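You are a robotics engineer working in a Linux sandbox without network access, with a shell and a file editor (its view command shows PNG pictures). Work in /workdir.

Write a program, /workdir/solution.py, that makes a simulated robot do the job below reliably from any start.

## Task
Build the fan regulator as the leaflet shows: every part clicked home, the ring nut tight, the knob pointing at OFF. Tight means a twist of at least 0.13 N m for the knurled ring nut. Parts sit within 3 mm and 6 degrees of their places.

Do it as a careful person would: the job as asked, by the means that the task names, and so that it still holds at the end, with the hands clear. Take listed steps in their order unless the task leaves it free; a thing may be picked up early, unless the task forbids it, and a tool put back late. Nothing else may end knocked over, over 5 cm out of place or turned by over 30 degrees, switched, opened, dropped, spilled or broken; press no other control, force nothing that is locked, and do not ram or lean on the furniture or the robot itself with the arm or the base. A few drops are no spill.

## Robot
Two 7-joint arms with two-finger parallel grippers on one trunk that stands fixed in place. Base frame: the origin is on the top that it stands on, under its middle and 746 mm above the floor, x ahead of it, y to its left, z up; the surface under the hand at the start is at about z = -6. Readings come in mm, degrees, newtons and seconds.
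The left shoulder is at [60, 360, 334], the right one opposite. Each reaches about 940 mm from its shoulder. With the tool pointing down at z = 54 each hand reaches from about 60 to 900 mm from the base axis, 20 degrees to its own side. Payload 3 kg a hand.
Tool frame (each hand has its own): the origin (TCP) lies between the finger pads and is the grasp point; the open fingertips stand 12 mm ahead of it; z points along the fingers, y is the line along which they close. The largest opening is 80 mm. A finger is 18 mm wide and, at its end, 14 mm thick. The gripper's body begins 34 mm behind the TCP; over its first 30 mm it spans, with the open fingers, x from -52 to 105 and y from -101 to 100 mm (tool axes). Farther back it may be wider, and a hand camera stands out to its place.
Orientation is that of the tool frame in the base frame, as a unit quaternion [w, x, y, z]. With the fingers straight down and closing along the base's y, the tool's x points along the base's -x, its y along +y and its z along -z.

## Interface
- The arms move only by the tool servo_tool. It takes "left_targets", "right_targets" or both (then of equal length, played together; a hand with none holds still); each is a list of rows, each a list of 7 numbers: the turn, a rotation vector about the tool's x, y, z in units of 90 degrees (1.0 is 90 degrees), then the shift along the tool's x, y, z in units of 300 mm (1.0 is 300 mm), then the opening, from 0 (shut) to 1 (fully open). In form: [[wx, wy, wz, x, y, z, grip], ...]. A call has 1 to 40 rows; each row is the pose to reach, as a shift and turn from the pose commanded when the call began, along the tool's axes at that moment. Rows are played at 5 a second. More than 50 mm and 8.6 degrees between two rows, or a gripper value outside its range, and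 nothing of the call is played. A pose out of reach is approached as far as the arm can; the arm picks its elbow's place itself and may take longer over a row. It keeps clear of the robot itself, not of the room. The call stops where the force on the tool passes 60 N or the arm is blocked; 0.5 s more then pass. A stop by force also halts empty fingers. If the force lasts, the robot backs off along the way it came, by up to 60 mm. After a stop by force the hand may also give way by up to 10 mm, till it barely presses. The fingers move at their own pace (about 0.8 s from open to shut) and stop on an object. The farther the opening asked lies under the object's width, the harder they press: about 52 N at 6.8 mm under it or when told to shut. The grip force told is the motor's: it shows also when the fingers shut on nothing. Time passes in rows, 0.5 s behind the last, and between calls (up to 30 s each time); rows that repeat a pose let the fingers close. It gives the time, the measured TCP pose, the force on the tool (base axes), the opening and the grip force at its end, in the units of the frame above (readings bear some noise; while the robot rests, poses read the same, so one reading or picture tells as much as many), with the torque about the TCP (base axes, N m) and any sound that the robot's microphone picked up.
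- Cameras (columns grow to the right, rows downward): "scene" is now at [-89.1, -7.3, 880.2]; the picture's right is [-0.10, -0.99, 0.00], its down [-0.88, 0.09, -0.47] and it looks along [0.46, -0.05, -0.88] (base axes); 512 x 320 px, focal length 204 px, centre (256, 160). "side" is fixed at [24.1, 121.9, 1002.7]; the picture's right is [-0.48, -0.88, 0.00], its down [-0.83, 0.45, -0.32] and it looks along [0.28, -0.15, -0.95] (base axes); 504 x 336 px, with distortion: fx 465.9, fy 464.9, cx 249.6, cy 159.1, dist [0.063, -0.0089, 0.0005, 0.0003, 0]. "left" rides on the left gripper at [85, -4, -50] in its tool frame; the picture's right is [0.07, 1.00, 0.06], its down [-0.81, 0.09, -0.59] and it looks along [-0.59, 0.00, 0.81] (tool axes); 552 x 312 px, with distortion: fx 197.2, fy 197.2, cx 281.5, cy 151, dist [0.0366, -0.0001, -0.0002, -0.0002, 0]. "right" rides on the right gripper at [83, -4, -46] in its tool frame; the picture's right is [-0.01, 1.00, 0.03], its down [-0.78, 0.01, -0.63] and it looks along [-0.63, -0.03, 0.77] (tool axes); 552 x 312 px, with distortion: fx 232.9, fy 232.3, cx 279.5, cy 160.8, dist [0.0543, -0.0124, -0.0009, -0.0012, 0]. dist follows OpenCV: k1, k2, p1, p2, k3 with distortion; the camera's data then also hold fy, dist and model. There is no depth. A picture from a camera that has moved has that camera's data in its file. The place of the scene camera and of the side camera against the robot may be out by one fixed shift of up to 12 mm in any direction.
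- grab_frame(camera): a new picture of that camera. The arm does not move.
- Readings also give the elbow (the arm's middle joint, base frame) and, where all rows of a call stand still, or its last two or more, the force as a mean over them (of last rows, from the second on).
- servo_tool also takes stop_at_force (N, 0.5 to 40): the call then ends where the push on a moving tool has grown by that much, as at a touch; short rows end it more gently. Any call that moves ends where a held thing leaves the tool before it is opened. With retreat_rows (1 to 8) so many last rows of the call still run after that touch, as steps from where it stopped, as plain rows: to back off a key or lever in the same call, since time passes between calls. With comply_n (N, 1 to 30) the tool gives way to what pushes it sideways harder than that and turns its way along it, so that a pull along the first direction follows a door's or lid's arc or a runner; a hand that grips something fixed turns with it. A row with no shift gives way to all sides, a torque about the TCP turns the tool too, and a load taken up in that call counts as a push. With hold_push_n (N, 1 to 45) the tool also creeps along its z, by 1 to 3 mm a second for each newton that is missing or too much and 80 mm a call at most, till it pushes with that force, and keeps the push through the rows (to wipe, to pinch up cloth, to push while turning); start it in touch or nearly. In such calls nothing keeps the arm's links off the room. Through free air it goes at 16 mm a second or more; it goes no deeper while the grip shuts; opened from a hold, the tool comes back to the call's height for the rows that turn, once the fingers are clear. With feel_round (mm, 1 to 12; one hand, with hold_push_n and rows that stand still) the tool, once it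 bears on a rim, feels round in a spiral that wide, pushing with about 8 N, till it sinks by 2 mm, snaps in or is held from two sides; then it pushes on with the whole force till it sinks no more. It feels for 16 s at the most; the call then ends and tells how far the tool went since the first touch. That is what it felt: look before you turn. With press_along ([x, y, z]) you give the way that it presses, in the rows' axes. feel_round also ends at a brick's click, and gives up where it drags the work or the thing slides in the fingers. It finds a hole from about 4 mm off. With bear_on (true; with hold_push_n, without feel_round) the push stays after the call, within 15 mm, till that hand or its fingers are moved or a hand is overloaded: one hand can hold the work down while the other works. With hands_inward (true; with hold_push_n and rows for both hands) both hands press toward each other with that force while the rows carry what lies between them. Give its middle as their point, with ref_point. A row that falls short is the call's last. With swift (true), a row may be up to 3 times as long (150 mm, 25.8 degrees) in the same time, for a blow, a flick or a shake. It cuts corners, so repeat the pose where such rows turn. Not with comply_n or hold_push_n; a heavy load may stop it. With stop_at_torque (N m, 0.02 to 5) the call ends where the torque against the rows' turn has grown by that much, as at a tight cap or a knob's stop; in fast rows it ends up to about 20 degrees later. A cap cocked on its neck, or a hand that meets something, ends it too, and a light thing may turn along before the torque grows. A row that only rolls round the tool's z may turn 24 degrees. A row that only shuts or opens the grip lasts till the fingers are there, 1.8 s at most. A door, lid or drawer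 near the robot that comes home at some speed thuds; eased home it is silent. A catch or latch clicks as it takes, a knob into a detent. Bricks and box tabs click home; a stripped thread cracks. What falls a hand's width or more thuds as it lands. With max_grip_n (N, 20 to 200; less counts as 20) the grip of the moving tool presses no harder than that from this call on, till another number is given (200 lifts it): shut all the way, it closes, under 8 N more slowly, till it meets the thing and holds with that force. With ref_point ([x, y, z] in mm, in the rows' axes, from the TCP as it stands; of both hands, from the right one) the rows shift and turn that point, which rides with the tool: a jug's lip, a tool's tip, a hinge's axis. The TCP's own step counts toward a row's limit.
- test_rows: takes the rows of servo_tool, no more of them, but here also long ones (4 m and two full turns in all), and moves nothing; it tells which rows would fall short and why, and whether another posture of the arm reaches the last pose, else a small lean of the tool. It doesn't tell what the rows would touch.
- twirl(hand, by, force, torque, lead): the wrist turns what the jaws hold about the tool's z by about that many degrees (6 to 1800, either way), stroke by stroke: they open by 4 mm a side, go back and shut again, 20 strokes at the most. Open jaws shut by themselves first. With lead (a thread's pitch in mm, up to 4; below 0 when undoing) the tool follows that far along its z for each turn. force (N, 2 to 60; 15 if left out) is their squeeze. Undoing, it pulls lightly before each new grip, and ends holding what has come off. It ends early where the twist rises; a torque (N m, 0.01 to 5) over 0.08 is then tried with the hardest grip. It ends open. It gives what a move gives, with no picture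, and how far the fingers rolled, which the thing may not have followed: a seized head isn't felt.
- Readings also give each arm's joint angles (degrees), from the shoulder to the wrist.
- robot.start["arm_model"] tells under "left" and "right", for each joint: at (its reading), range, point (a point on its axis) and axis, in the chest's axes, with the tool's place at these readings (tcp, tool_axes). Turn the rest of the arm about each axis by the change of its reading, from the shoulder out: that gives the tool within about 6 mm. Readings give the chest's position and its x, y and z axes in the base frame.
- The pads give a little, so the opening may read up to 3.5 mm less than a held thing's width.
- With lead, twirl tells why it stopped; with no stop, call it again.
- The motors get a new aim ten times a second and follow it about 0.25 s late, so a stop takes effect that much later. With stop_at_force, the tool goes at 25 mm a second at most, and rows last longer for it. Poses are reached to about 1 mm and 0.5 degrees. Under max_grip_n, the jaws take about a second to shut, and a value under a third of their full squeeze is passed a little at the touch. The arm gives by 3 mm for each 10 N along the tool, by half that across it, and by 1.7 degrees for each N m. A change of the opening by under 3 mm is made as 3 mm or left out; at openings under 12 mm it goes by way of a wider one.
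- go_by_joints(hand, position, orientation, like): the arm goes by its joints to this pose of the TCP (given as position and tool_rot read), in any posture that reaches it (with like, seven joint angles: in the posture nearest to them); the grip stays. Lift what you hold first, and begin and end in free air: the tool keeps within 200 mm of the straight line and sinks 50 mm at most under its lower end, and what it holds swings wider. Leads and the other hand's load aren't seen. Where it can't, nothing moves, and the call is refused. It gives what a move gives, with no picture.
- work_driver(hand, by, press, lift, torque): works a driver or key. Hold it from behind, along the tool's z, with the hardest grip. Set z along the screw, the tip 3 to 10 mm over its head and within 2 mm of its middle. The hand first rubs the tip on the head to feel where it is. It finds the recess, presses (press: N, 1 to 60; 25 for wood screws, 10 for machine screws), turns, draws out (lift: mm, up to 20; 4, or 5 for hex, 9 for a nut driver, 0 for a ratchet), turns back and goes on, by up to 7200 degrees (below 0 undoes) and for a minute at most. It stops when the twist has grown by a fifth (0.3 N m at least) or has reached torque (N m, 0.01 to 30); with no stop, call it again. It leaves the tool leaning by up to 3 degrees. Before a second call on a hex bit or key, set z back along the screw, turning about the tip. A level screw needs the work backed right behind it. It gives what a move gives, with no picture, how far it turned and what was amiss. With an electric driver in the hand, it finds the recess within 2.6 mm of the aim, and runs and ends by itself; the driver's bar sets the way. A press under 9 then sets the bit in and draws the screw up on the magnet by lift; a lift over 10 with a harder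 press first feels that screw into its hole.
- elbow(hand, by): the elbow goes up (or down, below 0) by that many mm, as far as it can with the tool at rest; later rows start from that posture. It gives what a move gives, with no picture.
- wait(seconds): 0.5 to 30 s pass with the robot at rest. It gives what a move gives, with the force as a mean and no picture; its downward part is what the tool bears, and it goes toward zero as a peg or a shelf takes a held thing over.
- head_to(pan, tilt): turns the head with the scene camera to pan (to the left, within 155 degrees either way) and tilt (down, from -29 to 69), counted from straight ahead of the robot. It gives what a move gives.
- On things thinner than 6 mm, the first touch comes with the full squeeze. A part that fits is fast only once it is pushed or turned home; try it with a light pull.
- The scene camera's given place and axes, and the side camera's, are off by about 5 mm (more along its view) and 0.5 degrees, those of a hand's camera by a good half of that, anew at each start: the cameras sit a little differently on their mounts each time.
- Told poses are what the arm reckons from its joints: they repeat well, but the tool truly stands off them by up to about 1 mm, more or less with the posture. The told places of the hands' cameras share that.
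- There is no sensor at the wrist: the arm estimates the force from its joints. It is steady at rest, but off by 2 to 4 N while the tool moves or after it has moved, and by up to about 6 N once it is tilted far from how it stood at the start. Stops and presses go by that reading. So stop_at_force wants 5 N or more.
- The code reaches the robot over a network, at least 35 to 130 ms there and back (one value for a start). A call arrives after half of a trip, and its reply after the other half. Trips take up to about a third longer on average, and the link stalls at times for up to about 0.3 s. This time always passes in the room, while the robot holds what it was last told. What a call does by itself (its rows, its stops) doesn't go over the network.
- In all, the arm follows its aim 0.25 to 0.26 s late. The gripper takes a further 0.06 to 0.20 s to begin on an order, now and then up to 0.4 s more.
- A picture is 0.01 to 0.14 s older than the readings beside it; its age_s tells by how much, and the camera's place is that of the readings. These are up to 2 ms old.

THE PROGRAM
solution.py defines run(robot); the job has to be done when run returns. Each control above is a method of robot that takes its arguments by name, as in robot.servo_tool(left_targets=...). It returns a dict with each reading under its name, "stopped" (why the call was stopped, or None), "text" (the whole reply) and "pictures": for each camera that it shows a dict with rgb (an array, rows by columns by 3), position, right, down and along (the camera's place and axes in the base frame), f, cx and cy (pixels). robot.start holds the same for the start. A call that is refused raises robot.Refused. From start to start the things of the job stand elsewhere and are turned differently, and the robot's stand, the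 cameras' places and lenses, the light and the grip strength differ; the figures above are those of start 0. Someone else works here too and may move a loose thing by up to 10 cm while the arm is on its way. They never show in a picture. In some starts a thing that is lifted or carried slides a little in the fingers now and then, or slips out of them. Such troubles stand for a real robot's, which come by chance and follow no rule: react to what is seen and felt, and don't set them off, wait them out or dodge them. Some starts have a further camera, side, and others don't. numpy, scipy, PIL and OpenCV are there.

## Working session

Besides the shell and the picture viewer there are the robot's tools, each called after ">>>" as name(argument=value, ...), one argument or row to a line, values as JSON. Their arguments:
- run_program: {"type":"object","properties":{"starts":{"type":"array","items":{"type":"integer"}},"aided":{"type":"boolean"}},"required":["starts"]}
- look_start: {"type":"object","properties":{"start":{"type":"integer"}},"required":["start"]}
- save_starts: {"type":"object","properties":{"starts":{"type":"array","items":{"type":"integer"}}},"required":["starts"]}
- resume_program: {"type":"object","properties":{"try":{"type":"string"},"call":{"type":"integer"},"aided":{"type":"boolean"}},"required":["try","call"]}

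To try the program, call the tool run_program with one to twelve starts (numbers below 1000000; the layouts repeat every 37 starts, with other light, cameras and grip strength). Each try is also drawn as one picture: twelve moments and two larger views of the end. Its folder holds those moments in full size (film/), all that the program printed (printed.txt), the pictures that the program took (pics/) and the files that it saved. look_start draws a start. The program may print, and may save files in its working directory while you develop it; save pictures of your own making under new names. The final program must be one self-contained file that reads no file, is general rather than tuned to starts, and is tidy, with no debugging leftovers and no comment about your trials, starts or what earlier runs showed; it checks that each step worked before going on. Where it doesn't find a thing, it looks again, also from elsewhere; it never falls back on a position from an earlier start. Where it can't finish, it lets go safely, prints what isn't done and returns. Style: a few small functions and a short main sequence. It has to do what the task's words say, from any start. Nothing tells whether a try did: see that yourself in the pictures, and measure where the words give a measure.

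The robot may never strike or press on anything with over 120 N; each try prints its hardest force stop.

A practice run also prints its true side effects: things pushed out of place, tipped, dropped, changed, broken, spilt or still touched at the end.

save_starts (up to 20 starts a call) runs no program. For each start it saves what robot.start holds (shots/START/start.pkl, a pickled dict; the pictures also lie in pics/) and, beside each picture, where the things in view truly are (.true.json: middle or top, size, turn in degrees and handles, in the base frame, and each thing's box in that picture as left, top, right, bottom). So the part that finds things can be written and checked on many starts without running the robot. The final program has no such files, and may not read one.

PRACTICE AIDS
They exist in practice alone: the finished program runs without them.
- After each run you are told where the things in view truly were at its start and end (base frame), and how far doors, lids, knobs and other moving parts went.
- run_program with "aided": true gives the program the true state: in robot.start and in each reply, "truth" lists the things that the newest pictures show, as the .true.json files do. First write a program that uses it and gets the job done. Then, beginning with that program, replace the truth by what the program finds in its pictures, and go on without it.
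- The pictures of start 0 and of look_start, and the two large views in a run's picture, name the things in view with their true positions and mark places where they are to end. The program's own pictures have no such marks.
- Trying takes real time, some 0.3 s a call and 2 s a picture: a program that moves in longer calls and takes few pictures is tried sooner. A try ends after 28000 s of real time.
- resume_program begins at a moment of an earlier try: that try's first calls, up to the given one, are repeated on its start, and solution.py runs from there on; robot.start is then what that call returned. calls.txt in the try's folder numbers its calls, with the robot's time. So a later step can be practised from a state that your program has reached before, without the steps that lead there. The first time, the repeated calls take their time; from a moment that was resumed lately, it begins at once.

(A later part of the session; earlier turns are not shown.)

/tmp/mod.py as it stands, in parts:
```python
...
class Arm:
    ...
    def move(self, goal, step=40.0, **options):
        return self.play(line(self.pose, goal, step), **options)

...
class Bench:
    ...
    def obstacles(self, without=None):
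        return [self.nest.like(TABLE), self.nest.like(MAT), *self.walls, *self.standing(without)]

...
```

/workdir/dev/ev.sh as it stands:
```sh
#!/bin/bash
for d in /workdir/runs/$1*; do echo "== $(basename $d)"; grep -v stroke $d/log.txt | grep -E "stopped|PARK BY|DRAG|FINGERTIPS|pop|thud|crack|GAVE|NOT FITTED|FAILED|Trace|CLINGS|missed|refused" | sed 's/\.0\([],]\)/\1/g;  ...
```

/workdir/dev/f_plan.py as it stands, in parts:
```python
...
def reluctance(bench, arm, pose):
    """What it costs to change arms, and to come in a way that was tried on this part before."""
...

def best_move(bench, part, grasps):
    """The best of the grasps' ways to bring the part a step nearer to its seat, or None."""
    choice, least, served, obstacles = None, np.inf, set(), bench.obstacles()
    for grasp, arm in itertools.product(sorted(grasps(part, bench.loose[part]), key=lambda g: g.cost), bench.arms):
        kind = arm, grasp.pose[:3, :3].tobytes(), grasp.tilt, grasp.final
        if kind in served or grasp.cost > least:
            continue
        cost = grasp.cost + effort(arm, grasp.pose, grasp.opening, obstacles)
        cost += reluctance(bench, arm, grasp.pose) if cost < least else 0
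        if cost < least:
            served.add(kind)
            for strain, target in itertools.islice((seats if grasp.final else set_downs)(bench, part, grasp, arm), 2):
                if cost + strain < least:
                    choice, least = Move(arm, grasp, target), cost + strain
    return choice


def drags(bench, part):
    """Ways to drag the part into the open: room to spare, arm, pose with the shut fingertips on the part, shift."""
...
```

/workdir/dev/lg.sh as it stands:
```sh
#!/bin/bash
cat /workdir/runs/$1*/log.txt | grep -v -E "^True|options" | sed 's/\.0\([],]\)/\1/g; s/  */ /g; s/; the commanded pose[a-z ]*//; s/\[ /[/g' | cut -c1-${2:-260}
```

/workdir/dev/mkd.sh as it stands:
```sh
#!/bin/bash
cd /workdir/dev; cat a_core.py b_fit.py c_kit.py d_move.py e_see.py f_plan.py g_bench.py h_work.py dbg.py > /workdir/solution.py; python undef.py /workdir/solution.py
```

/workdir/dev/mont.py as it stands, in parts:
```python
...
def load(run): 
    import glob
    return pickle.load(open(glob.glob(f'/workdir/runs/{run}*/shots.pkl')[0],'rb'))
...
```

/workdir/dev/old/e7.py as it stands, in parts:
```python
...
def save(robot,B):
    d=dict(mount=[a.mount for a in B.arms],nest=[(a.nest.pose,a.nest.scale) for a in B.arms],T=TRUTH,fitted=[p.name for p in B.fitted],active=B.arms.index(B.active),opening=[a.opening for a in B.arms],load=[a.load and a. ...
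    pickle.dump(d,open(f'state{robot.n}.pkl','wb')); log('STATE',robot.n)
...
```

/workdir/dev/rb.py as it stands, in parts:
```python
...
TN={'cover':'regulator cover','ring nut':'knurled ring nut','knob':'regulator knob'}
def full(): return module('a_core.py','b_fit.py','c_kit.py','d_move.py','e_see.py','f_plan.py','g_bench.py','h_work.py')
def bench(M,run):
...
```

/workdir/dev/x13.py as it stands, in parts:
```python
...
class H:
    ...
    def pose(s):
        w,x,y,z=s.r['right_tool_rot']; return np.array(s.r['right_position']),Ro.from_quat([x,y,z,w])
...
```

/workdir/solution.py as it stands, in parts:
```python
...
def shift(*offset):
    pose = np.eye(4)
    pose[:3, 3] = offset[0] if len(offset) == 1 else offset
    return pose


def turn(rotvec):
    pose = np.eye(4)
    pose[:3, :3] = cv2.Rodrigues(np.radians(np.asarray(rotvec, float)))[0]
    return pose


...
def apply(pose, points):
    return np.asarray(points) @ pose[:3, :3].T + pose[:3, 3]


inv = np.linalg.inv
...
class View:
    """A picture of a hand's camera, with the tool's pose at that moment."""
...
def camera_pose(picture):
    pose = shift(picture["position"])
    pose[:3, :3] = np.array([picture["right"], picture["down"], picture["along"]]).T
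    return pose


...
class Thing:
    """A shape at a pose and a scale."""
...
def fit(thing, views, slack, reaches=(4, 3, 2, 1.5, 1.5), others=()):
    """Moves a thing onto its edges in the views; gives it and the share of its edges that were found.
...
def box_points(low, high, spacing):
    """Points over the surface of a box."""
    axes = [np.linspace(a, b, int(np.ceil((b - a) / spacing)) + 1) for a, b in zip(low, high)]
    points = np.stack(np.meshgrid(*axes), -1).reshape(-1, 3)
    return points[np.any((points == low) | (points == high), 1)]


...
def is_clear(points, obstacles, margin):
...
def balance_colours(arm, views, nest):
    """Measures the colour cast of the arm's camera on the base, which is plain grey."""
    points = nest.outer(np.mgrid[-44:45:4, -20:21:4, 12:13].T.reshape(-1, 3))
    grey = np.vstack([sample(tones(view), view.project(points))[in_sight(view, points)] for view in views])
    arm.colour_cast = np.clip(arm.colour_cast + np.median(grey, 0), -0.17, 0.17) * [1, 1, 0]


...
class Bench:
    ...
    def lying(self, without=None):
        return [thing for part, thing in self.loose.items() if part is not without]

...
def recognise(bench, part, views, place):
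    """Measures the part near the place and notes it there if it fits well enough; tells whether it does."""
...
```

>>> run_program(
  starts=[3024,3025,3026,3027,3028,3029,3030,3031,3032,3033,3034,3035],
)

```text
start 3024: the program ran to its end; ended at 1720 s after 1008 calls; force stops 0; side effects: none; picture: runs/079_start3024/film.png
truly, at the start (base frame, mm): dial plate middle [409.0, -103.0, 21.0], turned -158.0 degrees; circuit board middle [384.0, 363.0, 22.0], turned -85.0 degrees; rotary switch middle [257.0, 518.0, 9.0], turned 104.0 degrees; large capacitor middle [248.0, 417.0, 13.0], turned 7.0 degrees; medium capacitor middle [285.0, 380.0, 12.0], turned 160.0 degrees; small capacitor middle [329.0, 253.0, 11.0], turned 179.0 degrees; ceramic resistor middle [237.0, 2.0, 12.0], turned -155.0 degrees; terminal block middle [250.0, 167.0, 12.0], turned -47.0 degrees; regulator cover middle [374.0, -4.0, 24.0], turned 80.0 degrees; knurled ring nut middle [278.0, -124.0, 11.0], turned -154.0 degrees; regulator knob middle [193.0, 120.0, 5.0], turned -11.0 degrees; fan regulator leaflet middle [599.0, 198.0, 129.0], turned -91.0 degrees; regulator base middle [354.0, 162.0, 17.0], turned -88.0 degrees; regulator kit board middle [345.0, 162.0, 8.0], turned -88.0 degrees
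truly, at the end (base frame, mm): dial plate middle [355.0, 163.0, 46.0], turned -88.0 degrees; circuit board middle [355.0, 163.0, 22.0], turned -88.0 degrees; rotary switch middle [355.0, 163.0, 45.0], turned -88.0 degrees; large capacitor middle [354.0, 188.0, 30.0], turned -88.0 degrees; medium capacitor middle [354.0, 205.0, 29.0], turned 92.0 degrees; small capacitor middle [356.0, 141.0, 28.0], turned -89.0 degrees; ceramic resistor middle [356.0, 129.0, 29.0], turned -88.0 degrees; terminal block middle [357.0, 116.0, 29.0], turned -88.0 degrees; regulator cover middle [355.0, 163.0, 32.0], turned -88.0 degrees; knurled ring nut middle [355.0, 163.0, 52.0], turned -101.0 degrees; regulator knob middle [355.0, 163.0, 66.0], turned -87.0 degrees
Looking again: the hand holds 0 mm instead of 14 mm.

start 3025: the program ran to its end; ended at 2044 s after 1166 calls; force stops 1, the hardest at 63 N; side effects: none; picture: runs/079_start3025/film.png
truly, at the start (base frame, mm): dial plate middle [430.0, -102.0, 23.0], turned 178.0 degrees; circuit board middle [378.0, 373.0, 24.0], turned -87.0 degrees; rotary switch middle [294.0, -12.0, 22.0], turned -2.0 degrees; large capacitor middle [193.0, 193.0, 4.0], turned 102.0 degrees; medium capacitor middle [302.0, 191.0, 15.0], turned -168.0 degrees; small capacitor middle [412.0, 203.0, 14.0], turned 120.0 degrees; ceramic resistor middle [207.0, 1.0, 3.0], turned 112.0 degrees; terminal block middle [219.0, 29.0, 3.0], turned -107.0 degrees; regulator cover middle [396.0, 0.0, 27.0], turned -1.0 degrees; knurled ring nut middle [220.0, -131.0, 2.0], turned 144.0 degrees; regulator knob middle [255.0, 60.0, 19.0], turned 6.0 degrees; fan regulator leaflet middle [585.0, 171.0, 131.0], turned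 -83.0 degrees; regulator base middle [354.0, 166.0, 20.0], turned -85.0 degrees; regulator kit board middle [344.0, 165.0, 10.0], turned -85.0 degrees; yellow link lead middle [349.0, -375.0, 0.0]; yellow link plug middle [279.0, -325.0, 3.0], turned 57.0 degrees
truly, at the end (base frame, mm): dial plate middle [354.0, 165.0, 50.0], turned -86.0 degrees; circuit board middle [354.0, 165.0, 25.0], turned -85.0 degrees; rotary switch middle [354.0, 165.0, 48.0], turned -85.0 degrees; large capacitor middle [352.0, 191.0, 33.0], turned -85.0 degrees; medium capacitor middle [351.0, 209.0, 32.0], turned 95.0 degrees; small capacitor middle [356.0, 142.0, 31.0], turned 95.0 degrees; ceramic resistor middle [357.0, 130.0, 31.0], turned -85.0 degrees; terminal block middle [358.0, 117.0, 31.0], turned -86.0 degrees; regulator cover middle [354.0, 165.0, 34.0], turned -85.0 degrees; knurled ring nut middle [354.0, 165.0, 56.0], turned 79.0 degrees; regulator knob middle [354.0, 165.0, 69.0], turned -86.0 degrees
Looking again: the hand holds 30 mm instead of 14 mm.
Looking again: the hand holds 30 mm instead of 14 mm.
Looking again: the hand met something on its way down.
Looking again: the hand holds 30 mm instead of 14 mm.
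A part popped loose and clicked home again.

start 3026: the program ran to its end; ended at 2035 s after 1202 calls; force stops 0; side effects: none; picture: runs/079_start3026/film.png
truly, at the start (base frame, mm): dial plate middle [374.0, -209.0, 19.0], turned -160.0 degrees; circuit board middle [334.0, 269.0, 20.0], turned 82.0 degrees; rotary switch middle [210.0, -96.0, 18.0], turned -81.0 degrees; large capacitor middle [301.0, 359.0, 11.0], turned -87.0 degrees; medium capacitor middle [385.0, 70.0, 10.0], turned -66.0 degrees; small capacitor middle [389.0, 288.0, 9.0], turned 163.0 degrees; ceramic resistor middle [310.0, -170.0, 10.0], turned -148.0 degrees; terminal block middle [146.0, 22.0, -1.0], turned 115.0 degrees; regulator cover middle [363.0, -77.0, 22.0], turned 53.0 degrees; regulator knob middle [173.0, -148.0, 3.0], turned 124.0 degrees; fan regulator leaflet middle [555.0, 107.0, 127.0], turned -88.0 degrees; regulator base middle [306.0, 63.0, 15.0], turned -87.0 degrees; regulator kit board middle [296.0, 62.0, 6.0], turned -87.0 degrees
truly, at the end (base frame, mm): dial plate middle [307.0, 64.0, 46.0], turned -86.0 degrees; circuit board middle [307.0, 63.0, 20.0], turned -87.0 degrees; rotary switch middle [307.0, 63.0, 44.0], turned 93.0 degrees; large capacitor middle [305.0, 90.0, 29.0], turned -87.0 degrees; medium capacitor middle [304.0, 107.0, 28.0], turned 93.0 degrees; small capacitor middle [308.0, 40.0, 27.0], turned 94.0 degrees; terminal block middle [310.0, 15.0, 27.0], turned -87.0 degrees; regulator cover middle [307.0, 63.0, 30.0], turned -87.0 degrees; knurled ring nut middle [307.0, 63.0, 52.0], turned -1.0 degrees; regulator knob middle [307.0, 63.0, 66.0], turned -87.0 degrees
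Looking again: the rotary switch is not where it seemed to be.
Looking again: the part slipped out.
Looking again: the part slipped out.

start 3027: the program ran to its end; ended at 1720 s after 977 calls; force stops 0; side effects: none; picture: runs/079_start3027/film.png
truly, at the start (base frame, mm): dial plate middle [433.0, -216.0, 20.0], turned -12.0 degrees; circuit board middle [337.0, 246.0, 21.0], turned -76.0 degrees; rotary switch middle [202.0, 286.0, 19.0], turned 101.0 degrees; large capacitor middle [168.0, 273.0, 12.0], turned 173.0 degrees; medium capacitor middle [400.0, 24.0, 11.0], turned -27.0 degrees; small capacitor middle [381.0, 79.0, 11.0], turned -176.0 degrees; ceramic resistor middle [258.0, -197.0, 11.0], turned -150.0 degrees; terminal block middle [472.0, -253.0, 11.0], turned 52.0 degrees; regulator cover middle [405.0, -126.0, 23.0], turned -162.0 degrees; knurled ring nut middle [325.0, -290.0, 10.0], turned -74.0 degrees; regulator knob middle [199.0, -56.0, 9.0], turned -60.0 degrees; fan regulator leaflet middle [600.0, -15.0, 128.0], turned -79.0 degrees; yellow link lead middle [373.0, -495.0, -3.0]; yellow link plug middle [292.0, -464.0, 0.0], turned 105.0 degrees; regulator base middle [335.0, 36.0, 16.0], turned -80.0 degrees; regulator kit board middle [326.0, 34.0, 7.0], turned -80.0 degrees
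truly, at the end (base frame, mm): dial plate middle [336.0, 36.0, 45.0], turned -79.0 degrees; circuit board middle [336.0, 36.0, 21.0], turned -79.0 degrees; rotary switch middle [336.0, 36.0, 44.0], turned 101.0 degrees; large capacitor middle [331.0, 61.0, 29.0], turned 101.0 degrees; medium capacitor middle [327.0, 78.0, 28.0], turned -79.0 degrees; small capacitor middle [340.0, 14.0, 27.0], turned 102.0 degrees; ceramic resistor middle [342.0, 3.0, 28.0], turned 101.0 degrees; terminal block middle [345.0, -10.0, 28.0], turned 101.0 degrees; regulator cover middle [336.0, 36.0, 31.0], turned -79.0 degrees; knurled ring nut middle [336.0, 36.0, 51.0], turned -20.0 degrees; regulator knob middle [336.0, 36.0, 65.0], turned -78.0 degrees

start 3028: the program ran to its end; ended at 2173 s after 1200 calls; force stops 0; side effects: none; picture: runs/079_start3028/film.png
truly, at the start (base frame, mm): dial plate middle [461.0, -278.0, 20.0], turned -173.0 degrees; circuit board middle [334.0, 189.0, 21.0], turned 108.0 degrees; rotary switch middle [235.0, -89.0, 19.0], turned -78.0 degrees; large capacitor middle [214.0, 65.0, 12.0], turned 93.0 degrees; medium capacitor middle [253.0, 139.0, 11.0], turned 151.0 degrees; small capacitor middle [407.0, 134.0, 10.0], turned -95.0 degrees; ceramic resistor middle [479.0, -330.0, 10.0], turned -23.0 degrees; terminal block middle [378.0, -283.0, 11.0], turned 41.0 degrees; regulator cover middle [438.0, -171.0, 23.0], turned 101.0 degrees; knurled ring nut middle [297.0, -329.0, 10.0], turned 89.0 degrees; regulator knob middle [301.0, -153.0, 15.0], turned -83.0 degrees; fan regulator leaflet middle [578.0, 81.0, 127.0], turned -78.0 degrees; regulator base middle [342.0, -23.0, 16.0], turned -76.0 degrees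; regulator kit board middle [333.0, -25.0, 6.0], turned -76.0 degrees; yellow link lead middle [370.0, -513.0, -4.0]; yellow link plug middle [288.0, -538.0, -1.0], turned 116.0 degrees
truly, at the end (base frame, mm): dial plate middle [344.0, -23.0, 46.0], turned -76.0 degrees; circuit board middle [343.0, -23.0, 21.0], turned -76.0 degrees; rotary switch middle [343.0, -23.0, 44.0], turned -76.0 degrees; large capacitor middle [337.0, 2.0, 29.0], turned -76.0 degrees; medium capacitor middle [333.0, 19.0, 28.0], turned -77.0 degrees; small capacitor middle [349.0, -46.0, 27.0], turned 104.0 degrees; ceramic resistor middle [352.0, -58.0, 28.0], turned 104.0 degrees; terminal block middle [355.0, -70.0, 28.0], turned -77.0 degrees; regulator cover middle [343.0, -23.0, 31.0], turned -76.0 degrees; knurled ring nut middle [343.0, -23.0, 52.0], turned -45.0 degrees; regulator knob middle [343.0, -23.0, 66.0], turned -78.0 degrees
Looking again: the part slipped out.
Looking again: the part slipped out.
Looking again: the part slipped out.
Looking again: the terminal block is not where it seemed to be.

start 3029: the program ran to its end; ended at 1799 s after 1019 calls; force stops 0; side effects: none; picture: runs/079_start3029/film.png
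truly, at the start (base frame, mm): dial plate middle [317.0, -359.0, 22.0], turned -172.0 degrees; circuit board middle [418.0, 117.0, 22.0], turned -88.0 degrees; rotary switch middle [348.0, 221.0, 21.0], turned -37.0 degrees; large capacitor middle [273.0, 156.0, 14.0], turned -163.0 degrees; medium capacitor middle [183.0, -223.0, 13.0], turned -39.0 degrees; small capacitor middle [376.0, 28.0, 12.0], turned 46.0 degrees; ceramic resistor middle [178.0, -172.0, 12.0], turned 174.0 degrees; terminal block middle [390.0, -98.0, 13.0], turned 166.0 degrees; regulator cover middle [326.0, -241.0, 25.0], turned 50.0 degrees; knurled ring nut middle [222.0, -342.0, 12.0], turned 92.0 degrees; regulator knob middle [166.0, -103.0, 5.0], turned -100.0 degrees; fan regulator leaflet middle [560.0, -159.0, 129.0], turned -100.0 degrees; regulator base middle [330.0, -77.0, 18.0], turned -103.0 degrees; regulator kit board middle [321.0, -75.0, 8.0], turned -103.0 degrees
truly, at the end (base frame, mm): dial plate middle [332.0, -76.0, 48.0], turned -100.0 degrees; circuit board middle [332.0, -77.0, 23.0], turned -103.0 degrees; rotary switch middle [332.0, -77.0, 46.0], turned -103.0 degrees; large capacitor middle [337.0, -51.0, 31.0], turned -103.0 degrees; medium capacitor middle [341.0, -34.0, 30.0], turned -103.0 degrees; small capacitor middle [326.0, -99.0, 29.0], turned 77.0 degrees; ceramic resistor middle [324.0, -111.0, 29.0], turned -103.0 degrees; terminal block middle [321.0, -124.0, 29.0], turned 77.0 degrees; regulator cover middle [332.0, -77.0, 32.0], turned -103.0 degrees; knurled ring nut middle [332.0, -77.0, 54.0], turned -124.0 degrees; regulator knob middle [332.0, -77.0, 68.0], turned -101.0 degrees

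start 3030: the program ran to its end; ended at 1962 s after 1141 calls; force stops 0; side effects: none; picture: runs/079_start3030/film.png
truly, at the start (base frame, mm): dial plate middle [375.0, -261.0, 19.0], turned 154.0 degrees; circuit board middle [398.0, 207.0, 20.0], turned -103.0 degrees; rotary switch middle [212.0, -192.0, 18.0], turned 137.0 degrees; large capacitor middle [267.0, 120.0, 12.0], turned -157.0 degrees; medium capacitor middle [465.0, 40.0, 0.0], turned -96.0 degrees; small capacitor middle [400.0, 101.0, 10.0], turned 87.0 degrees; ceramic resistor middle [190.0, -5.0, -1.0], turned -145.0 degrees; terminal block middle [429.0, -261.0, 11.0], turned -128.0 degrees; regulator cover middle [434.0, -74.0, 22.0], turned -71.0 degrees; knurled ring nut middle [234.0, -386.0, -2.0], turned 79.0 degrees; regulator knob middle [193.0, -89.0, 3.0], turned -91.0 degrees; fan regulator leaflet middle [586.0, -2.0, 127.0], turned -94.0 degrees; regulator base middle [342.0, 5.0, 16.0], turned -94.0 degrees; regulator kit board middle [333.0, 6.0, 6.0], turned -94.0 degrees; yellow link plug middle [232.0, -523.0, -1.0], turned 144.0 degrees; yellow link lead middle [213.0, -451.0, -3.0]
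truly, at the end (base frame, mm): dial plate middle [343.0, 5.0, 45.0], turned -93.0 degrees; circuit board middle [343.0, 5.0, 20.0], turned -94.0 degrees; rotary switch middle [343.0, 5.0, 44.0], turned -94.0 degrees; large capacitor middle [345.0, 30.0, 28.0], turned -94.0 degrees; medium capacitor middle [346.0, 47.0, 28.0], turned 86.0 degrees; small capacitor middle [341.0, -18.0, 27.0], turned 85.0 degrees; ceramic resistor middle [341.0, -30.0, 27.0], turned 86.0 degrees; terminal block middle [340.0, -42.0, 27.0], turned -94.0 degrees; regulator cover middle [343.0, 5.0, 30.0], turned -94.0 degrees; knurled ring nut middle [343.0, 5.0, 51.0], turned 151.0 degrees; regulator knob middle [343.0, 5.0, 64.0], turned -95.0 degrees
Looking again: the part slipped out.
Looking again: the part did not come up with the hand.

start 3031: the program ran to its end; ended at 2080 s after 1253 calls; force stops 0; side effects: none; picture: runs/079_start3031/film.png
truly, at the start (base frame, mm): dial plate middle [402.0, -171.0, 24.0], turned -180.0 degrees; circuit board middle [419.0, 306.0, 25.0], turned -94.0 degrees; rotary switch middle [278.0, 149.0, 23.0], turned -62.0 degrees; large capacitor middle [454.0, 389.0, 16.0], turned -17.0 degrees; medium capacitor middle [337.0, 241.0, 15.0], turned -20.0 degrees; small capacitor middle [309.0, 342.0, 14.0], turned -118.0 degrees; ceramic resistor middle [201.0, 16.0, 4.0], turned -120.0 degrees; terminal block middle [445.0, -215.0, 15.0], turned -110.0 degrees; regulator cover middle [310.0, -97.0, 27.0], turned 165.0 degrees; knurled ring nut middle [247.0, -178.0, 14.0], turned 74.0 degrees; regulator knob middle [264.0, 57.0, 19.0], turned -174.0 degrees; fan regulator leaflet middle [613.0, 34.0, 132.0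], turned -94.0 degrees; regulator base middle [370.0, 103.0, 20.0], turned -93.0 degrees; regulator kit board middle [360.0, 103.0, 11.0], turned -93.0 degrees; yellow link lead middle [301.0, -412.0, 2.0]; yellow link plug middle [242.0, -409.0, 5.0], turned 109.0 degrees
truly, at the end (base frame, mm): dial plate middle [371.0, 104.0, 49.0], turned -93.0 degrees; circuit board middle [370.0, 103.0, 25.0], turned -93.0 degrees; rotary switch middle [370.0, 103.0, 48.0], turned 87.0 degrees; large capacitor middle [372.0, 128.0, 33.0], turned -93.0 degrees; medium capacitor middle [373.0, 145.0, 32.0], turned 87.0 degrees; small capacitor middle [369.0, 81.0, 31.0], turned 86.0 degrees; ceramic resistor middle [368.0, 69.0, 31.0], turned -94.0 degrees; terminal block middle [367.0, 57.0, 31.0], turned 86.0 degrees; regulator cover middle [370.0, 103.0, 34.0], turned -94.0 degrees; knurled ring nut middle [370.0, 103.0, 55.0], turned 66.0 degrees; regulator knob middle [370.0, 103.0, 68.0], turned -96.0 degrees
Looking again: the part slipped out.
Looking again: the part slipped out.
Looking again: the part slipped out.
Looking again: the part slipped out.

start 3032: the program ran to its end; ended at 1661 s after 975 calls; force stops 0; side effects: none; picture: runs/079_start3032/film.png
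truly, at the start (base frame, mm): dial plate middle [383.0, -288.0, 18.0], turned -7.0 degrees; circuit board middle [424.0, 195.0, 19.0], turned 73.0 degrees; rotary switch middle [208.0, 46.0, 2.0], turned 169.0 degrees; large capacitor middle [534.0, 238.0, -2.0], turned -149.0 degrees; medium capacitor middle [358.0, 130.0, 9.0], turned 33.0 degrees; small capacitor middle [398.0, 108.0, 8.0], turned 131.0 degrees; ceramic resistor middle [290.0, -11.0, 8.0], turned 0.0 degrees; terminal block middle [461.0, -358.0, 0.0], turned -37.0 degrees; regulator cover middle [400.0, -114.0, 21.0], turned 11.0 degrees; knurled ring nut middle [178.0, -259.0, -4.0], turned -23.0 degrees; regulator knob middle [206.0, -45.0, 1.0], turned 55.0 degrees; fan regulator leaflet middle [599.0, -78.0, 125.0], turned -97.0 degrees; regulator base middle [364.0, -8.0, 14.0], turned -96.0 degrees; regulator kit board middle [354.0, -7.0, 4.0], turned -96.0 degrees
truly, at the end (base frame, mm): dial plate middle [364.0, -9.0, 44.0], turned -96.0 degrees; circuit board middle [365.0, -9.0, 19.0], turned -96.0 degrees; rotary switch middle [365.0, -9.0, 43.0], turned 82.0 degrees; large capacitor middle [367.0, 17.0, 27.0], turned 84.0 degrees; medium capacitor middle [369.0, 35.0, 26.0], turned 84.0 degrees; small capacitor middle [362.0, -32.0, 25.0], turned 84.0 degrees; ceramic resistor middle [361.0, -44.0, 26.0], turned 84.0 degrees; terminal block middle [359.0, -58.0, 26.0], turned 84.0 degrees; regulator cover middle [365.0, -9.0, 29.0], turned -96.0 degrees; knurled ring nut middle [365.0, -9.0, 50.0], turned 134.0 degrees; regulator knob middle [365.0, -9.0, 64.0], turned -98.0 degrees
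A part popped loose and clicked home again.

start 3033: the program ran to its end; ended at 1758 s after 969 calls; force stops 0; side effects: none; picture: runs/079_start3033/film.png
truly, at the start (base frame, mm): dial plate middle [417.0, -243.0, 17.0], turned -172.0 degrees; circuit board middle [367.0, 246.0, 18.0], turned 83.0 degrees; rotary switch middle [246.0, 288.0, 16.0], turned 1.0 degrees; large capacitor middle [267.0, 363.0, 10.0], turned 97.0 degrees; medium capacitor middle [411.0, 115.0, 9.0], turned 94.0 degrees; small capacitor middle [465.0, 193.0, -4.0], turned 12.0 degrees; ceramic resistor middle [206.0, -131.0, -4.0], turned -147.0 degrees; regulator cover middle [386.0, -142.0, 21.0], turned 142.0 degrees; knurled ring nut middle [234.0, -267.0, 2.0], turned 91.0 degrees; regulator knob middle [266.0, -16.0, 13.0], turned 140.0 degrees; fan regulator leaflet middle [601.0, 14.0, 125.0], turned -87.0 degrees; regulator base middle [346.0, 28.0, 14.0], turned -85.0 degrees; regulator kit board middle [336.0, 27.0, 4.0], turned -85.0 degrees
truly, at the end (base frame, mm): dial plate middle [346.0, 27.0, 44.0], turned -85.0 degrees; circuit board middle [346.0, 27.0, 19.0], turned -85.0 degrees; rotary switch middle [346.0, 27.0, 43.0], turned 94.0 degrees; large capacitor middle [344.0, 53.0, 27.0], turned 95.0 degrees; medium capacitor middle [342.0, 71.0, 26.0], turned 96.0 degrees; small capacitor middle [349.0, 3.0, 25.0], turned -84.0 degrees; ceramic resistor middle [350.0, -9.0, 25.0], turned -85.0 degrees; regulator cover middle [346.0, 27.0, 29.0], turned -85.0 degrees; knurled ring nut middle [346.0, 27.0, 50.0], turned -50.0 degrees; regulator knob middle [346.0, 27.0, 64.0], turned -84.0 degrees
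A part popped loose and clicked home again.

start 3034: the program ran to its end; ended at 1729 s after 1004 calls; force stops 0; side effects: none; picture: runs/079_start3034/film.png
truly, at the start (base frame, mm): dial plate middle [422.0, -267.0, 18.0], turned -12.0 degrees; circuit board middle [364.0, 197.0, 18.0], turned -101.0 degrees; rotary switch middle [226.0, 281.0, 17.0], turned -117.0 degrees; large capacitor middle [297.0, 293.0, 10.0], turned -107.0 degrees; medium capacitor middle [318.0, -99.0, 9.0], turned -39.0 degrees; small capacitor middle [485.0, -62.0, -3.0], turned -77.0 degrees; ceramic resistor middle [287.0, -17.0, 9.0], turned -24.0 degrees; terminal block middle [467.0, -367.0, -2.0], turned -140.0 degrees; regulator cover middle [380.0, -181.0, 21.0], turned 16.0 degrees; knurled ring nut middle [241.0, -378.0, -3.0], turned 78.0 degrees; regulator knob middle [268.0, -56.0, 13.0], turned -100.0 degrees; fan regulator leaflet middle [595.0, 94.0, 126.0], turned -84.0 degrees; regulator base middle [352.0, -7.0, 14.0], turned -84.0 degrees; yellow link lead middle [349.0, -523.0, -5.0]; regulator kit board middle [342.0, -8.0, 5.0], turned -84.0 degrees; yellow link plug middle [287.0, -557.0, -2.0], turned 96.0 degrees
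truly, at the end (base frame, mm): dial plate middle [353.0, -7.0, 43.0], turned -83.0 degrees; circuit board middle [352.0, -7.0, 19.0], turned -84.0 degrees; rotary switch middle [352.0, -7.0, 41.0], turned -84.0 degrees; large capacitor middle [350.0, 17.0, 27.0], turned 96.0 degrees; medium capacitor middle [348.0, 34.0, 26.0], turned 96.0 degrees; small capacitor middle [355.0, -29.0, 25.0], turned -84.0 degrees; ceramic resistor middle [356.0, -41.0, 25.0], turned 96.0 degrees; terminal block middle [357.0, -53.0, 25.0], turned 95.0 degrees; regulator cover middle [352.0, -7.0, 28.0], turned -84.0 degrees; knurled ring nut middle [352.0, -7.0, 48.0], turned 27.0 degrees; regulator knob middle [352.0, -7.0, 62.0], turned -85.0 degrees
Looking again: the cover is not where it seemed to be.

start 3035: the program ran to its end; ended at 1597 s after 896 calls; force stops 0; side effects: none; picture: runs/079_start3035/film.png
truly, at the start (base frame, mm): dial plate middle [441.0, -347.0, 22.0], turned -172.0 degrees; circuit board middle [367.0, 117.0, 23.0], turned -84.0 degrees; rotary switch middle [184.0, 208.0, 21.0], turned -165.0 degrees; large capacitor middle [230.0, 46.0, 15.0], turned -132.0 degrees; medium capacitor middle [364.0, 19.0, 14.0], turned -154.0 degrees; small capacitor middle [406.0, -34.0, 13.0], turned 18.0 degrees; ceramic resistor middle [243.0, -80.0, 13.0], turned -38.0 degrees; terminal block middle [246.0, -211.0, 14.0], turned -170.0 degrees; regulator cover middle [472.0, -205.0, 25.0], turned 74.0 degrees; knurled ring nut middle [301.0, -372.0, 12.0], turned 68.0 degrees; regulator knob middle [303.0, -244.0, 17.0], turned -66.0 degrees; fan regulator leaflet middle [612.0, -84.0, 130.0], turned -84.0 degrees; regulator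 base middle [358.0, -90.0, 18.0], turned -83.0 degrees; yellow link lead middle [332.0, -616.0, 0.0]; regulator kit board middle [348.0, -91.0, 9.0], turned -83.0 degrees
truly, at the end (base frame, mm): dial plate middle [358.0, -90.0, 48.0], turned -82.0 degrees; circuit board middle [358.0, -90.0, 23.0], turned -82.0 degrees; rotary switch middle [358.0, -90.0, 46.0], turned -82.0 degrees; large capacitor middle [355.0, -65.0, 31.0], turned 98.0 degrees; medium capacitor middle [353.0, -48.0, 30.0], turned 99.0 degrees; small capacitor middle [361.0, -113.0, 29.0], turned -82.0 degrees; ceramic resistor middle [363.0, -124.0, 30.0], turned 98.0 degrees; terminal block middle [365.0, -137.0, 30.0], turned -82.0 degrees; regulator cover middle [358.0, -90.0, 33.0], turned -82.0 degrees; knurled ring nut middle [358.0, -90.0, 54.0], turned -87.0 degrees; regulator knob middle [358.0, -90.0, 67.0], turned -81.0 degrees
```

```bash
cd /workdir/dev; cat > /tmp/pre.py <<'E'
import glob,sys,numpy as np,cv2
from PIL import Image, ImageDraw
ims=[]
for d in sorted(glob.glob('/workdir/runs/%s_*'%sys.argv[1])):
    f=sorted(glob.glob(d+'/pics/*.png'),key=lambda s:int(s.split('/')[-1].split('_')[0]))
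    hits=[]
    for x in f[::-1]:
        im=Image.open(x).convert('RGB'); w,h=im.size
        a=np.asarray(im,float)[h//2-45:h//2+30,w//2-45:w//2+45]
        if ((a[...,1]>1.45*a[...,0]+4)&(a[...,1]>1.1*a[...,2])).mean()>0.07: hits.append((x,im))
        if len(hits)==2: break
    x,im=hits[-1]
    im=im.crop((w//2-160,h//2-130,w//2+160,h//2+110)).resize((440,330),Image.LANCZOS).point(lambda v:255*(v/255)**0.7)
    ImageDraw.Draw(im).text((4,4),d[-9:]+' '+x.split('/')[-1],fill=(255,255,0)); ims.append(im)
W=Image.new('RGB',(440*4,330*3))
for i,im in enumerate(ims): W.paste(im,(440*(i%4),330*(i//4)))
W.save('/tmp/pre.png')
E
python3 /tmp/pre.py 079; ls ../runs/079_start3025/pics/*.png | sed 's/.*\///; s/.png//; s/_left/l/; s/_right/r/' | sort -n | tr '\n' ' '
```

```text
000_scene 000_side 000l 000r 011r 014r 017r 026r 037l 040l 043l 047l 050l 054l 057l 061l 066l 071l 084r 088r 091r 095r 100r 105r 109r 113r 116r 129r 137r 141r 145r 149r 152r 155r 178r 182r 185r 196r 208r 211r 215r 219r 222r 225r 243r 247r 250r 271r 275r 279r 289r 305r 309r 313r 317r 320r 323r 344r 347r 351r 373r 376r 381r 393r 409r 412r 416r 419r 422r 426r 446r 449r 453r 472r 476r 480r 495r 511r 514r 518r 521r 524r 528r 543r 546r 549r 554r 557r 560r 563r 571l 574l 577l 580l 588l 591l 594l 608l 612l 615l 618l 621l 624l 628l 633r 636r 639r 642r 648r 651r 654r 664r 667r 671r 677r 680r 683r 686r 691l 694l 697l 700l 703l 706l 711l 723l 726l 729l 733l 736l 739l 742l 754r 757r 760r 763r 766r 769r 772r 793r 796r 799r 825r 828r 831r 840r 848r 851r 855r 859r 863r 866r 901l 904l 908l 916l 930l 933l 937l 940l 943l 946l 955l 963l 966l 970l 973l 976l 980l 990l 1004l 1007l 1010l 1014l 1017l 1020l 1034l 1142l 1145l 1149l 1172l 1175l 1179l 1202l 1215l 1218l 1221l 
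```

View /tmp/pre.png

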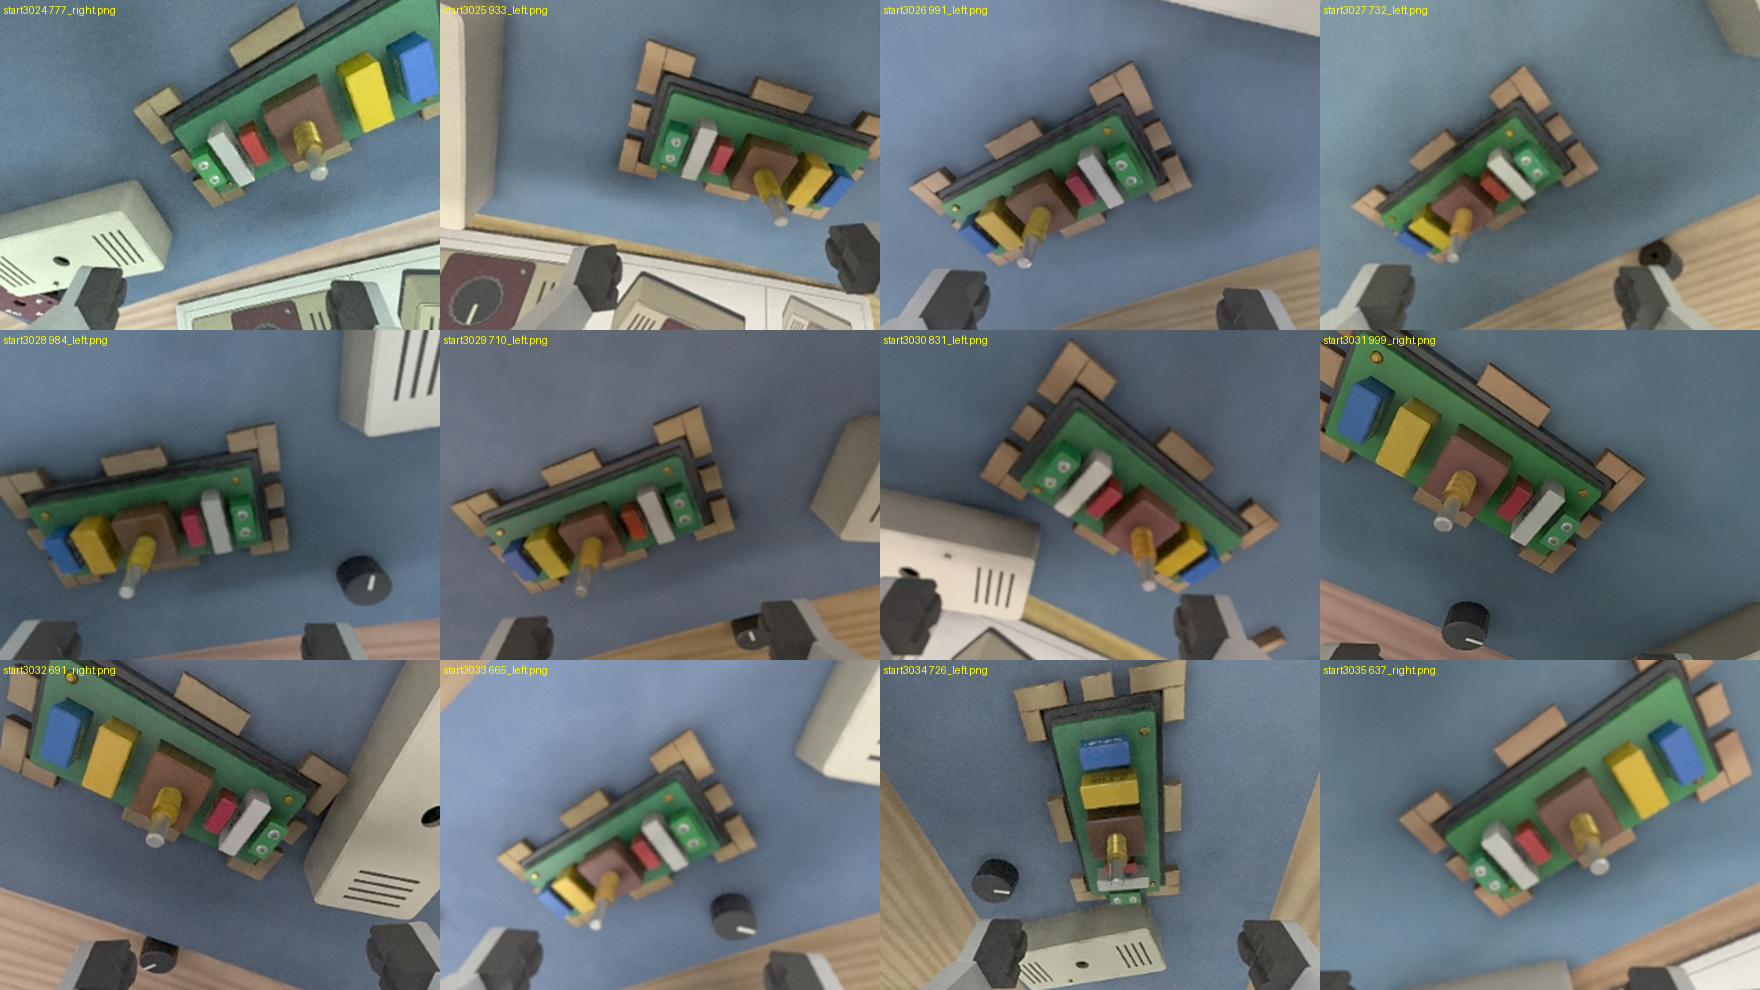

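```bash
cd /workdir/dev; cat > /tmp/crop.py <<'E'
import glob,sys
from PIL import Image, ImageDraw
d=sys.argv[1]; ims=[]
for n in sys.argv[2:]:
    x=glob.glob('/workdir/runs/%s/pics/%03d_*.png'%(d,int(n)))[0]; im=Image.open(x).convert('RGB'); w,h=im.size
    im=im.crop((w//2-120,h//2-100,w//2+120,h//2+80)).resize((440,330),Image.LANCZOS).point(lambda v:255*(v/255)**0.7)
    ImageDraw.Draw(im).text((4,4),x.split('/')[-1],fill=(255,255,0)); ims.append(im)
W=Image.new('RGB',(440*3,330*((len(ims)+2)//3)))
for i,im in enumerate(ims): W.paste(im,(440*(i%3),330*(i//3)))
W.save('/tmp/m.png')
E
python3 /tmp/crop.py 079_start3025 521 524 528 588 591 594 700 703 706 766 769 772
```

```text
(no output)
```

View /tmp/m.png

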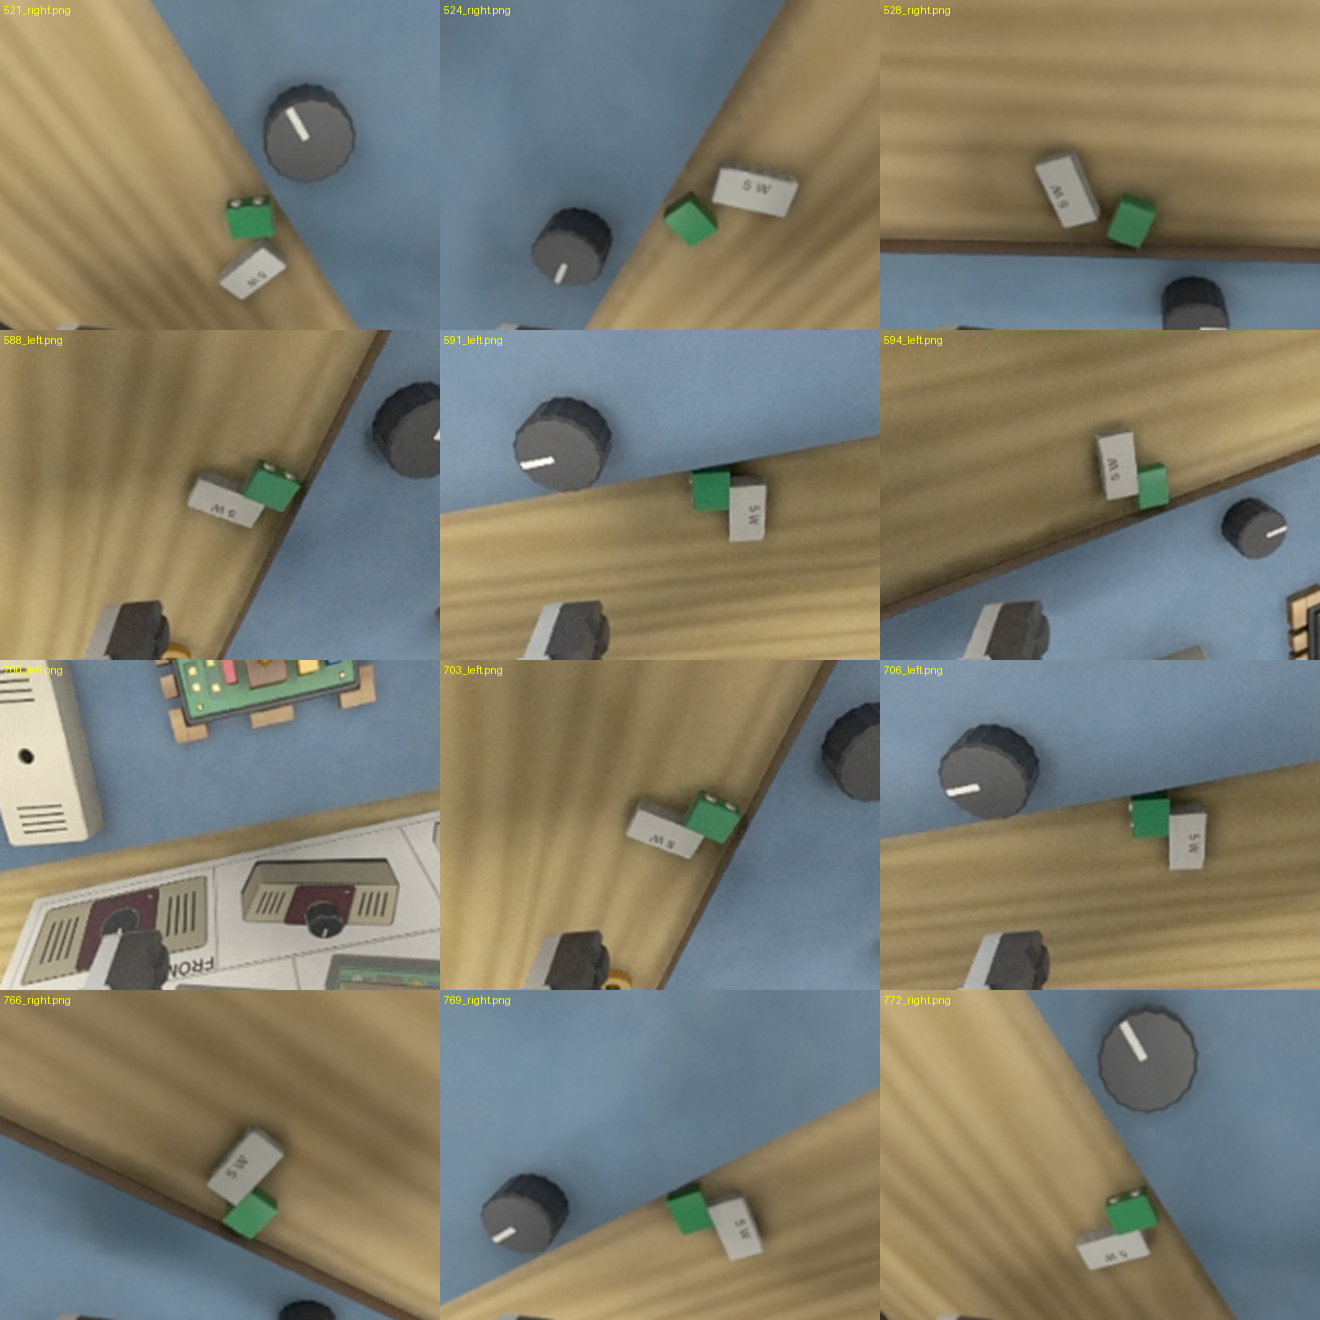

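```bash
cd /workdir/dev; export OMP_NUM_THREADS=1; cp ../solution.py old/final79.py; python3 - <<'E'
def sub(f,a,b):
    s=open(f).read(); assert s.count(a)==1,(f,a,s.count(a)); open(f,'w').write(s.replace(a,b))
sub('f_plan.py','''def best_move(bench''','''def catches_another(bench, part, grasp):
    """Whether another part lies between the open jaws too."""
    between = box_points([-9, -grasp.opening / 2, 0], [9, grasp.opening / 2, 12], 4)
    return not is_clear(apply(grasp.pose, between), bench.lying(part), 0)


def best_move(bench''')
sub('f_plan.py','cost += reluctance(bench, arm, grasp.pose) if cost < least else 0','cost += reluctance(bench, arm, grasp.pose) + 9 * catches_another(bench, part, grasp) if cost < least else 0')
E
cat > r4.py <<'E'
from rb import *
import json
from PIL import Image
M=full()
M.log=lambda *a:None; M.versus=lambda *a:''; M.TAG=['']; M.tru=lambda p:None; M.brief=lambda t:''
V,survey,B=bench(M,'073_start2026')
def view(n):
    d='079_start3025'; f=glob.glob(f'/workdir/runs/{d}/pics/{n:03d}_*.png')[0]
    p=json.load(open(f[:-3]+'json')); p['rgb']=np.array(Image.open(f).convert('RGB')); a=B.arms['left' in f]
    return M.View(p,M.camera_pose(p)@M.inv(a.told_mount),a)
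for a,ns in zip(B.arms,([11,14,17,26,84,88,91,95,100,105],[37,40,43,47,50,54,57,61,66,71])):
    a.mount=a.told_mount; vs=[view(n) for n in ns]
    N=M.Thing(M.NEST,M.shift(354,166,11)@M.turn(-85*M.Z),0.963)
    B.nests[a],q=M.fit(N,vs,[5,5,5,0,0,2,0.03,5,3,5,0.4,0.4,0.4],(16,8,5,3,2,1.5,1.5)); M.balance_colours(a,vs,B.nests[a]); print(q)
ca=M.catches_another
for ns in ([521,524,528],[588,591,594],[766,769,772]):
    vs=[view(n) for n in ns]; B.active=vs[0].arm; B.loose={}
    for p,x in ((M.KNOB,[255,60,19]),(M.RESISTOR,[207,1,3]),(M.TERMINAL,[219,25,3])): print(M.recognise(B,p,vs,np.array(x,float)),end=' ')
    for f in (lambda *a:0,ca):
        M.catches_another=f; t=time.time()
        m=M.best_move(B,M.TERMINAL,M.easy_grasps) or M.best_move(B,M.TERMINAL,M.awkward_grasps)
        print(m and (m.arm.side,m.grasp.pose[:3,3],m.grasp.pose[:3,1],m.grasp.pose[:3,2],round(m.grasp.opening),round(m.grasp.width),round(m.grasp.cost,1),ca(B,M.TERMINAL,m.grasp)),round(time.time()-t,1))
    print(len(list(M.drags(B,M.TERMINAL))))
E
python3 r4.py
```

```text
0.6235862666299806
0.6645126851439824Traceback (most recent call last):
  File "/workdir/dev/r4.py", line 18, in <module>
    for p,x in ((M.KNOB,[255,60,19]),(M.RESISTOR,[207,1,3]),(M.TERMINAL,[219,25,3])): print(M.recognise(B,p,vs,np.array(x,float)),end=' ')
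                                                                                            ~~~~~~~~~~~^^^^^^^^^^^^^^^^^^^^^^^^^^
  File "/tmp/mod.py", line 1392, in recognise
    log(" locate", [s.view.arm.side[0] + str(s.view.index) for s in sights][::2], "q%.2f a%.2f" % (quality, agreement(part, thing, sights, bench.screens(part)) if thing else 0), versus(part, thing))  # DEBUG
                                             ^^^^^^^^^^^^
AttributeError: 'View' object has no attribute 'index'
```

```bash
cd /workdir/dev; export OMP_NUM_THREADS=1; sed -i 's/^V,survey,B=/M.View.index=0\nV,survey,B=/' r4.py; python3 r4.py
```

```text
0.6235862666299806
0.6645126851439824
True True True ('right', array([217.74,   4.3 ,  11.38]), array([ 0.03,  1.  , -0.  ]), array([-0., -0., -1.]), 76, 14, np.float64(1.9), True) 1.5
('right', array([217.74,   4.3 ,  11.38]), array([ 0.03,  1.  , -0.  ]), array([-0., -0., -1.]), 76, 14, np.float64(1.9), True) 7.4
100
True True True ('left', array([219.2 ,   0.24,  11.48]), array([ 0.05,  1.  , -0.  ]), array([-0., -0., -1.]), 45, 14, np.float64(1.6), True) 1.0
('left', array([219.2 ,   0.24,  11.48]), array([ 0.05,  1.  , -0.  ]), array([-0., -0., -1.]), 45, 14, np.float64(1.6), True) 7.0
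77
True True True ('right', array([218.25,  -7.98,  11.38]), array([-0.08, -1.  , -0.  ]), array([ 0.,  0., -1.]), 45, 14, np.float64(1.6), True) 1.0
('right', array([224.89,   4.35,  17.13]), array([-0.18,  0.98,  0.  ]), array([-0.52, -0.09, -0.85]), 33, 14, np.float64(2.3), False) 2.3
81
```

```bash
cd /workdir/dev; export OMP_NUM_THREADS=1; python3 - <<'E'
def sub(f,a,b):
    s=open(f).read(); assert s.count(a)==1,(f,a,s.count(a)); open(f,'w').write(s.replace(a,b))
sub('f_plan.py',' + 9 * catches_another(bench, part, grasp) if cost < least else 0\n        if cost < least:',' if cost < least else 0\n        if cost < least and not (caught_before and catches_another(bench, part, grasp)):')
sub('f_plan.py','''None, np.inf, set(), bench.obstacles()
''','''None, np.inf, set(), bench.obstacles()
    caught_before = any(catches_another(bench, part, move.grasp) for move in bench.tried[-1:])
''')
E
grep -n -A24 "^def catches_another" f_plan.py; ./mkd.sh
```

```text
147:def catches_another(bench, part, grasp):
148-    """Whether another part lies between the open jaws too."""
149-    between = box_points([-9, -grasp.opening / 2, 0], [9, grasp.opening / 2, 12], 4)
150-    return not is_clear(apply(grasp.pose, between), bench.lying(part), 0)
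151-
152-
153-def best_move(bench, part, grasps):
154-    """The best of the grasps' ways to bring the part a step nearer to its seat, or None."""
155-    choice, least, served, obstacles = None, np.inf, set(), bench.obstacles()
156-    caught_before = any(catches_another(bench, part, move.grasp) for move in bench.tried[-1:])
157-    for grasp, arm in itertools.product(sorted(grasps(part, bench.loose[part]), key=lambda g: g.cost), bench.arms):
158-        kind = arm, grasp.pose[:3, :3].tobytes(), grasp.tilt, grasp.final
159-        if kind in served or grasp.cost > least:
160-            continue
161-        cost = grasp.cost + effort(arm, grasp.pose, grasp.opening, obstacles)
162-        cost += reluctance(bench, arm, grasp.pose) if cost < least else 0
163-        if cost < least and not (caught_before and catches_another(bench, part, grasp)):
164-            served.add(kind)
165-            for strain, target in itertools.islice((seats if grasp.final else set_downs)(bench, part, grasp, arm), 2):
166-                if cost + strain < least:
167-                    choice, least = Move(arm, grasp, target), cost + strain
168-    return choice
169-
170-
171-def drags(bench, part):
unused __getattr__
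unused os
```

>>> run_program(
  starts=[3025,3012],
)

```text
start 3025: the simulator could not run this start; take another

start 3012: the simulator could not run this start; take another
```

```bash
cd /workdir/dev; ./ev.sh 080; ./lg.sh 080_start3025 200 | grep -A28 -m1 "terminal"
```

```text
== 080*grep: /workdir/runs/080*/log.txt: No such file or directory
cat: '/workdir/runs/080_start3025*/log.txt': No such file or directory
```

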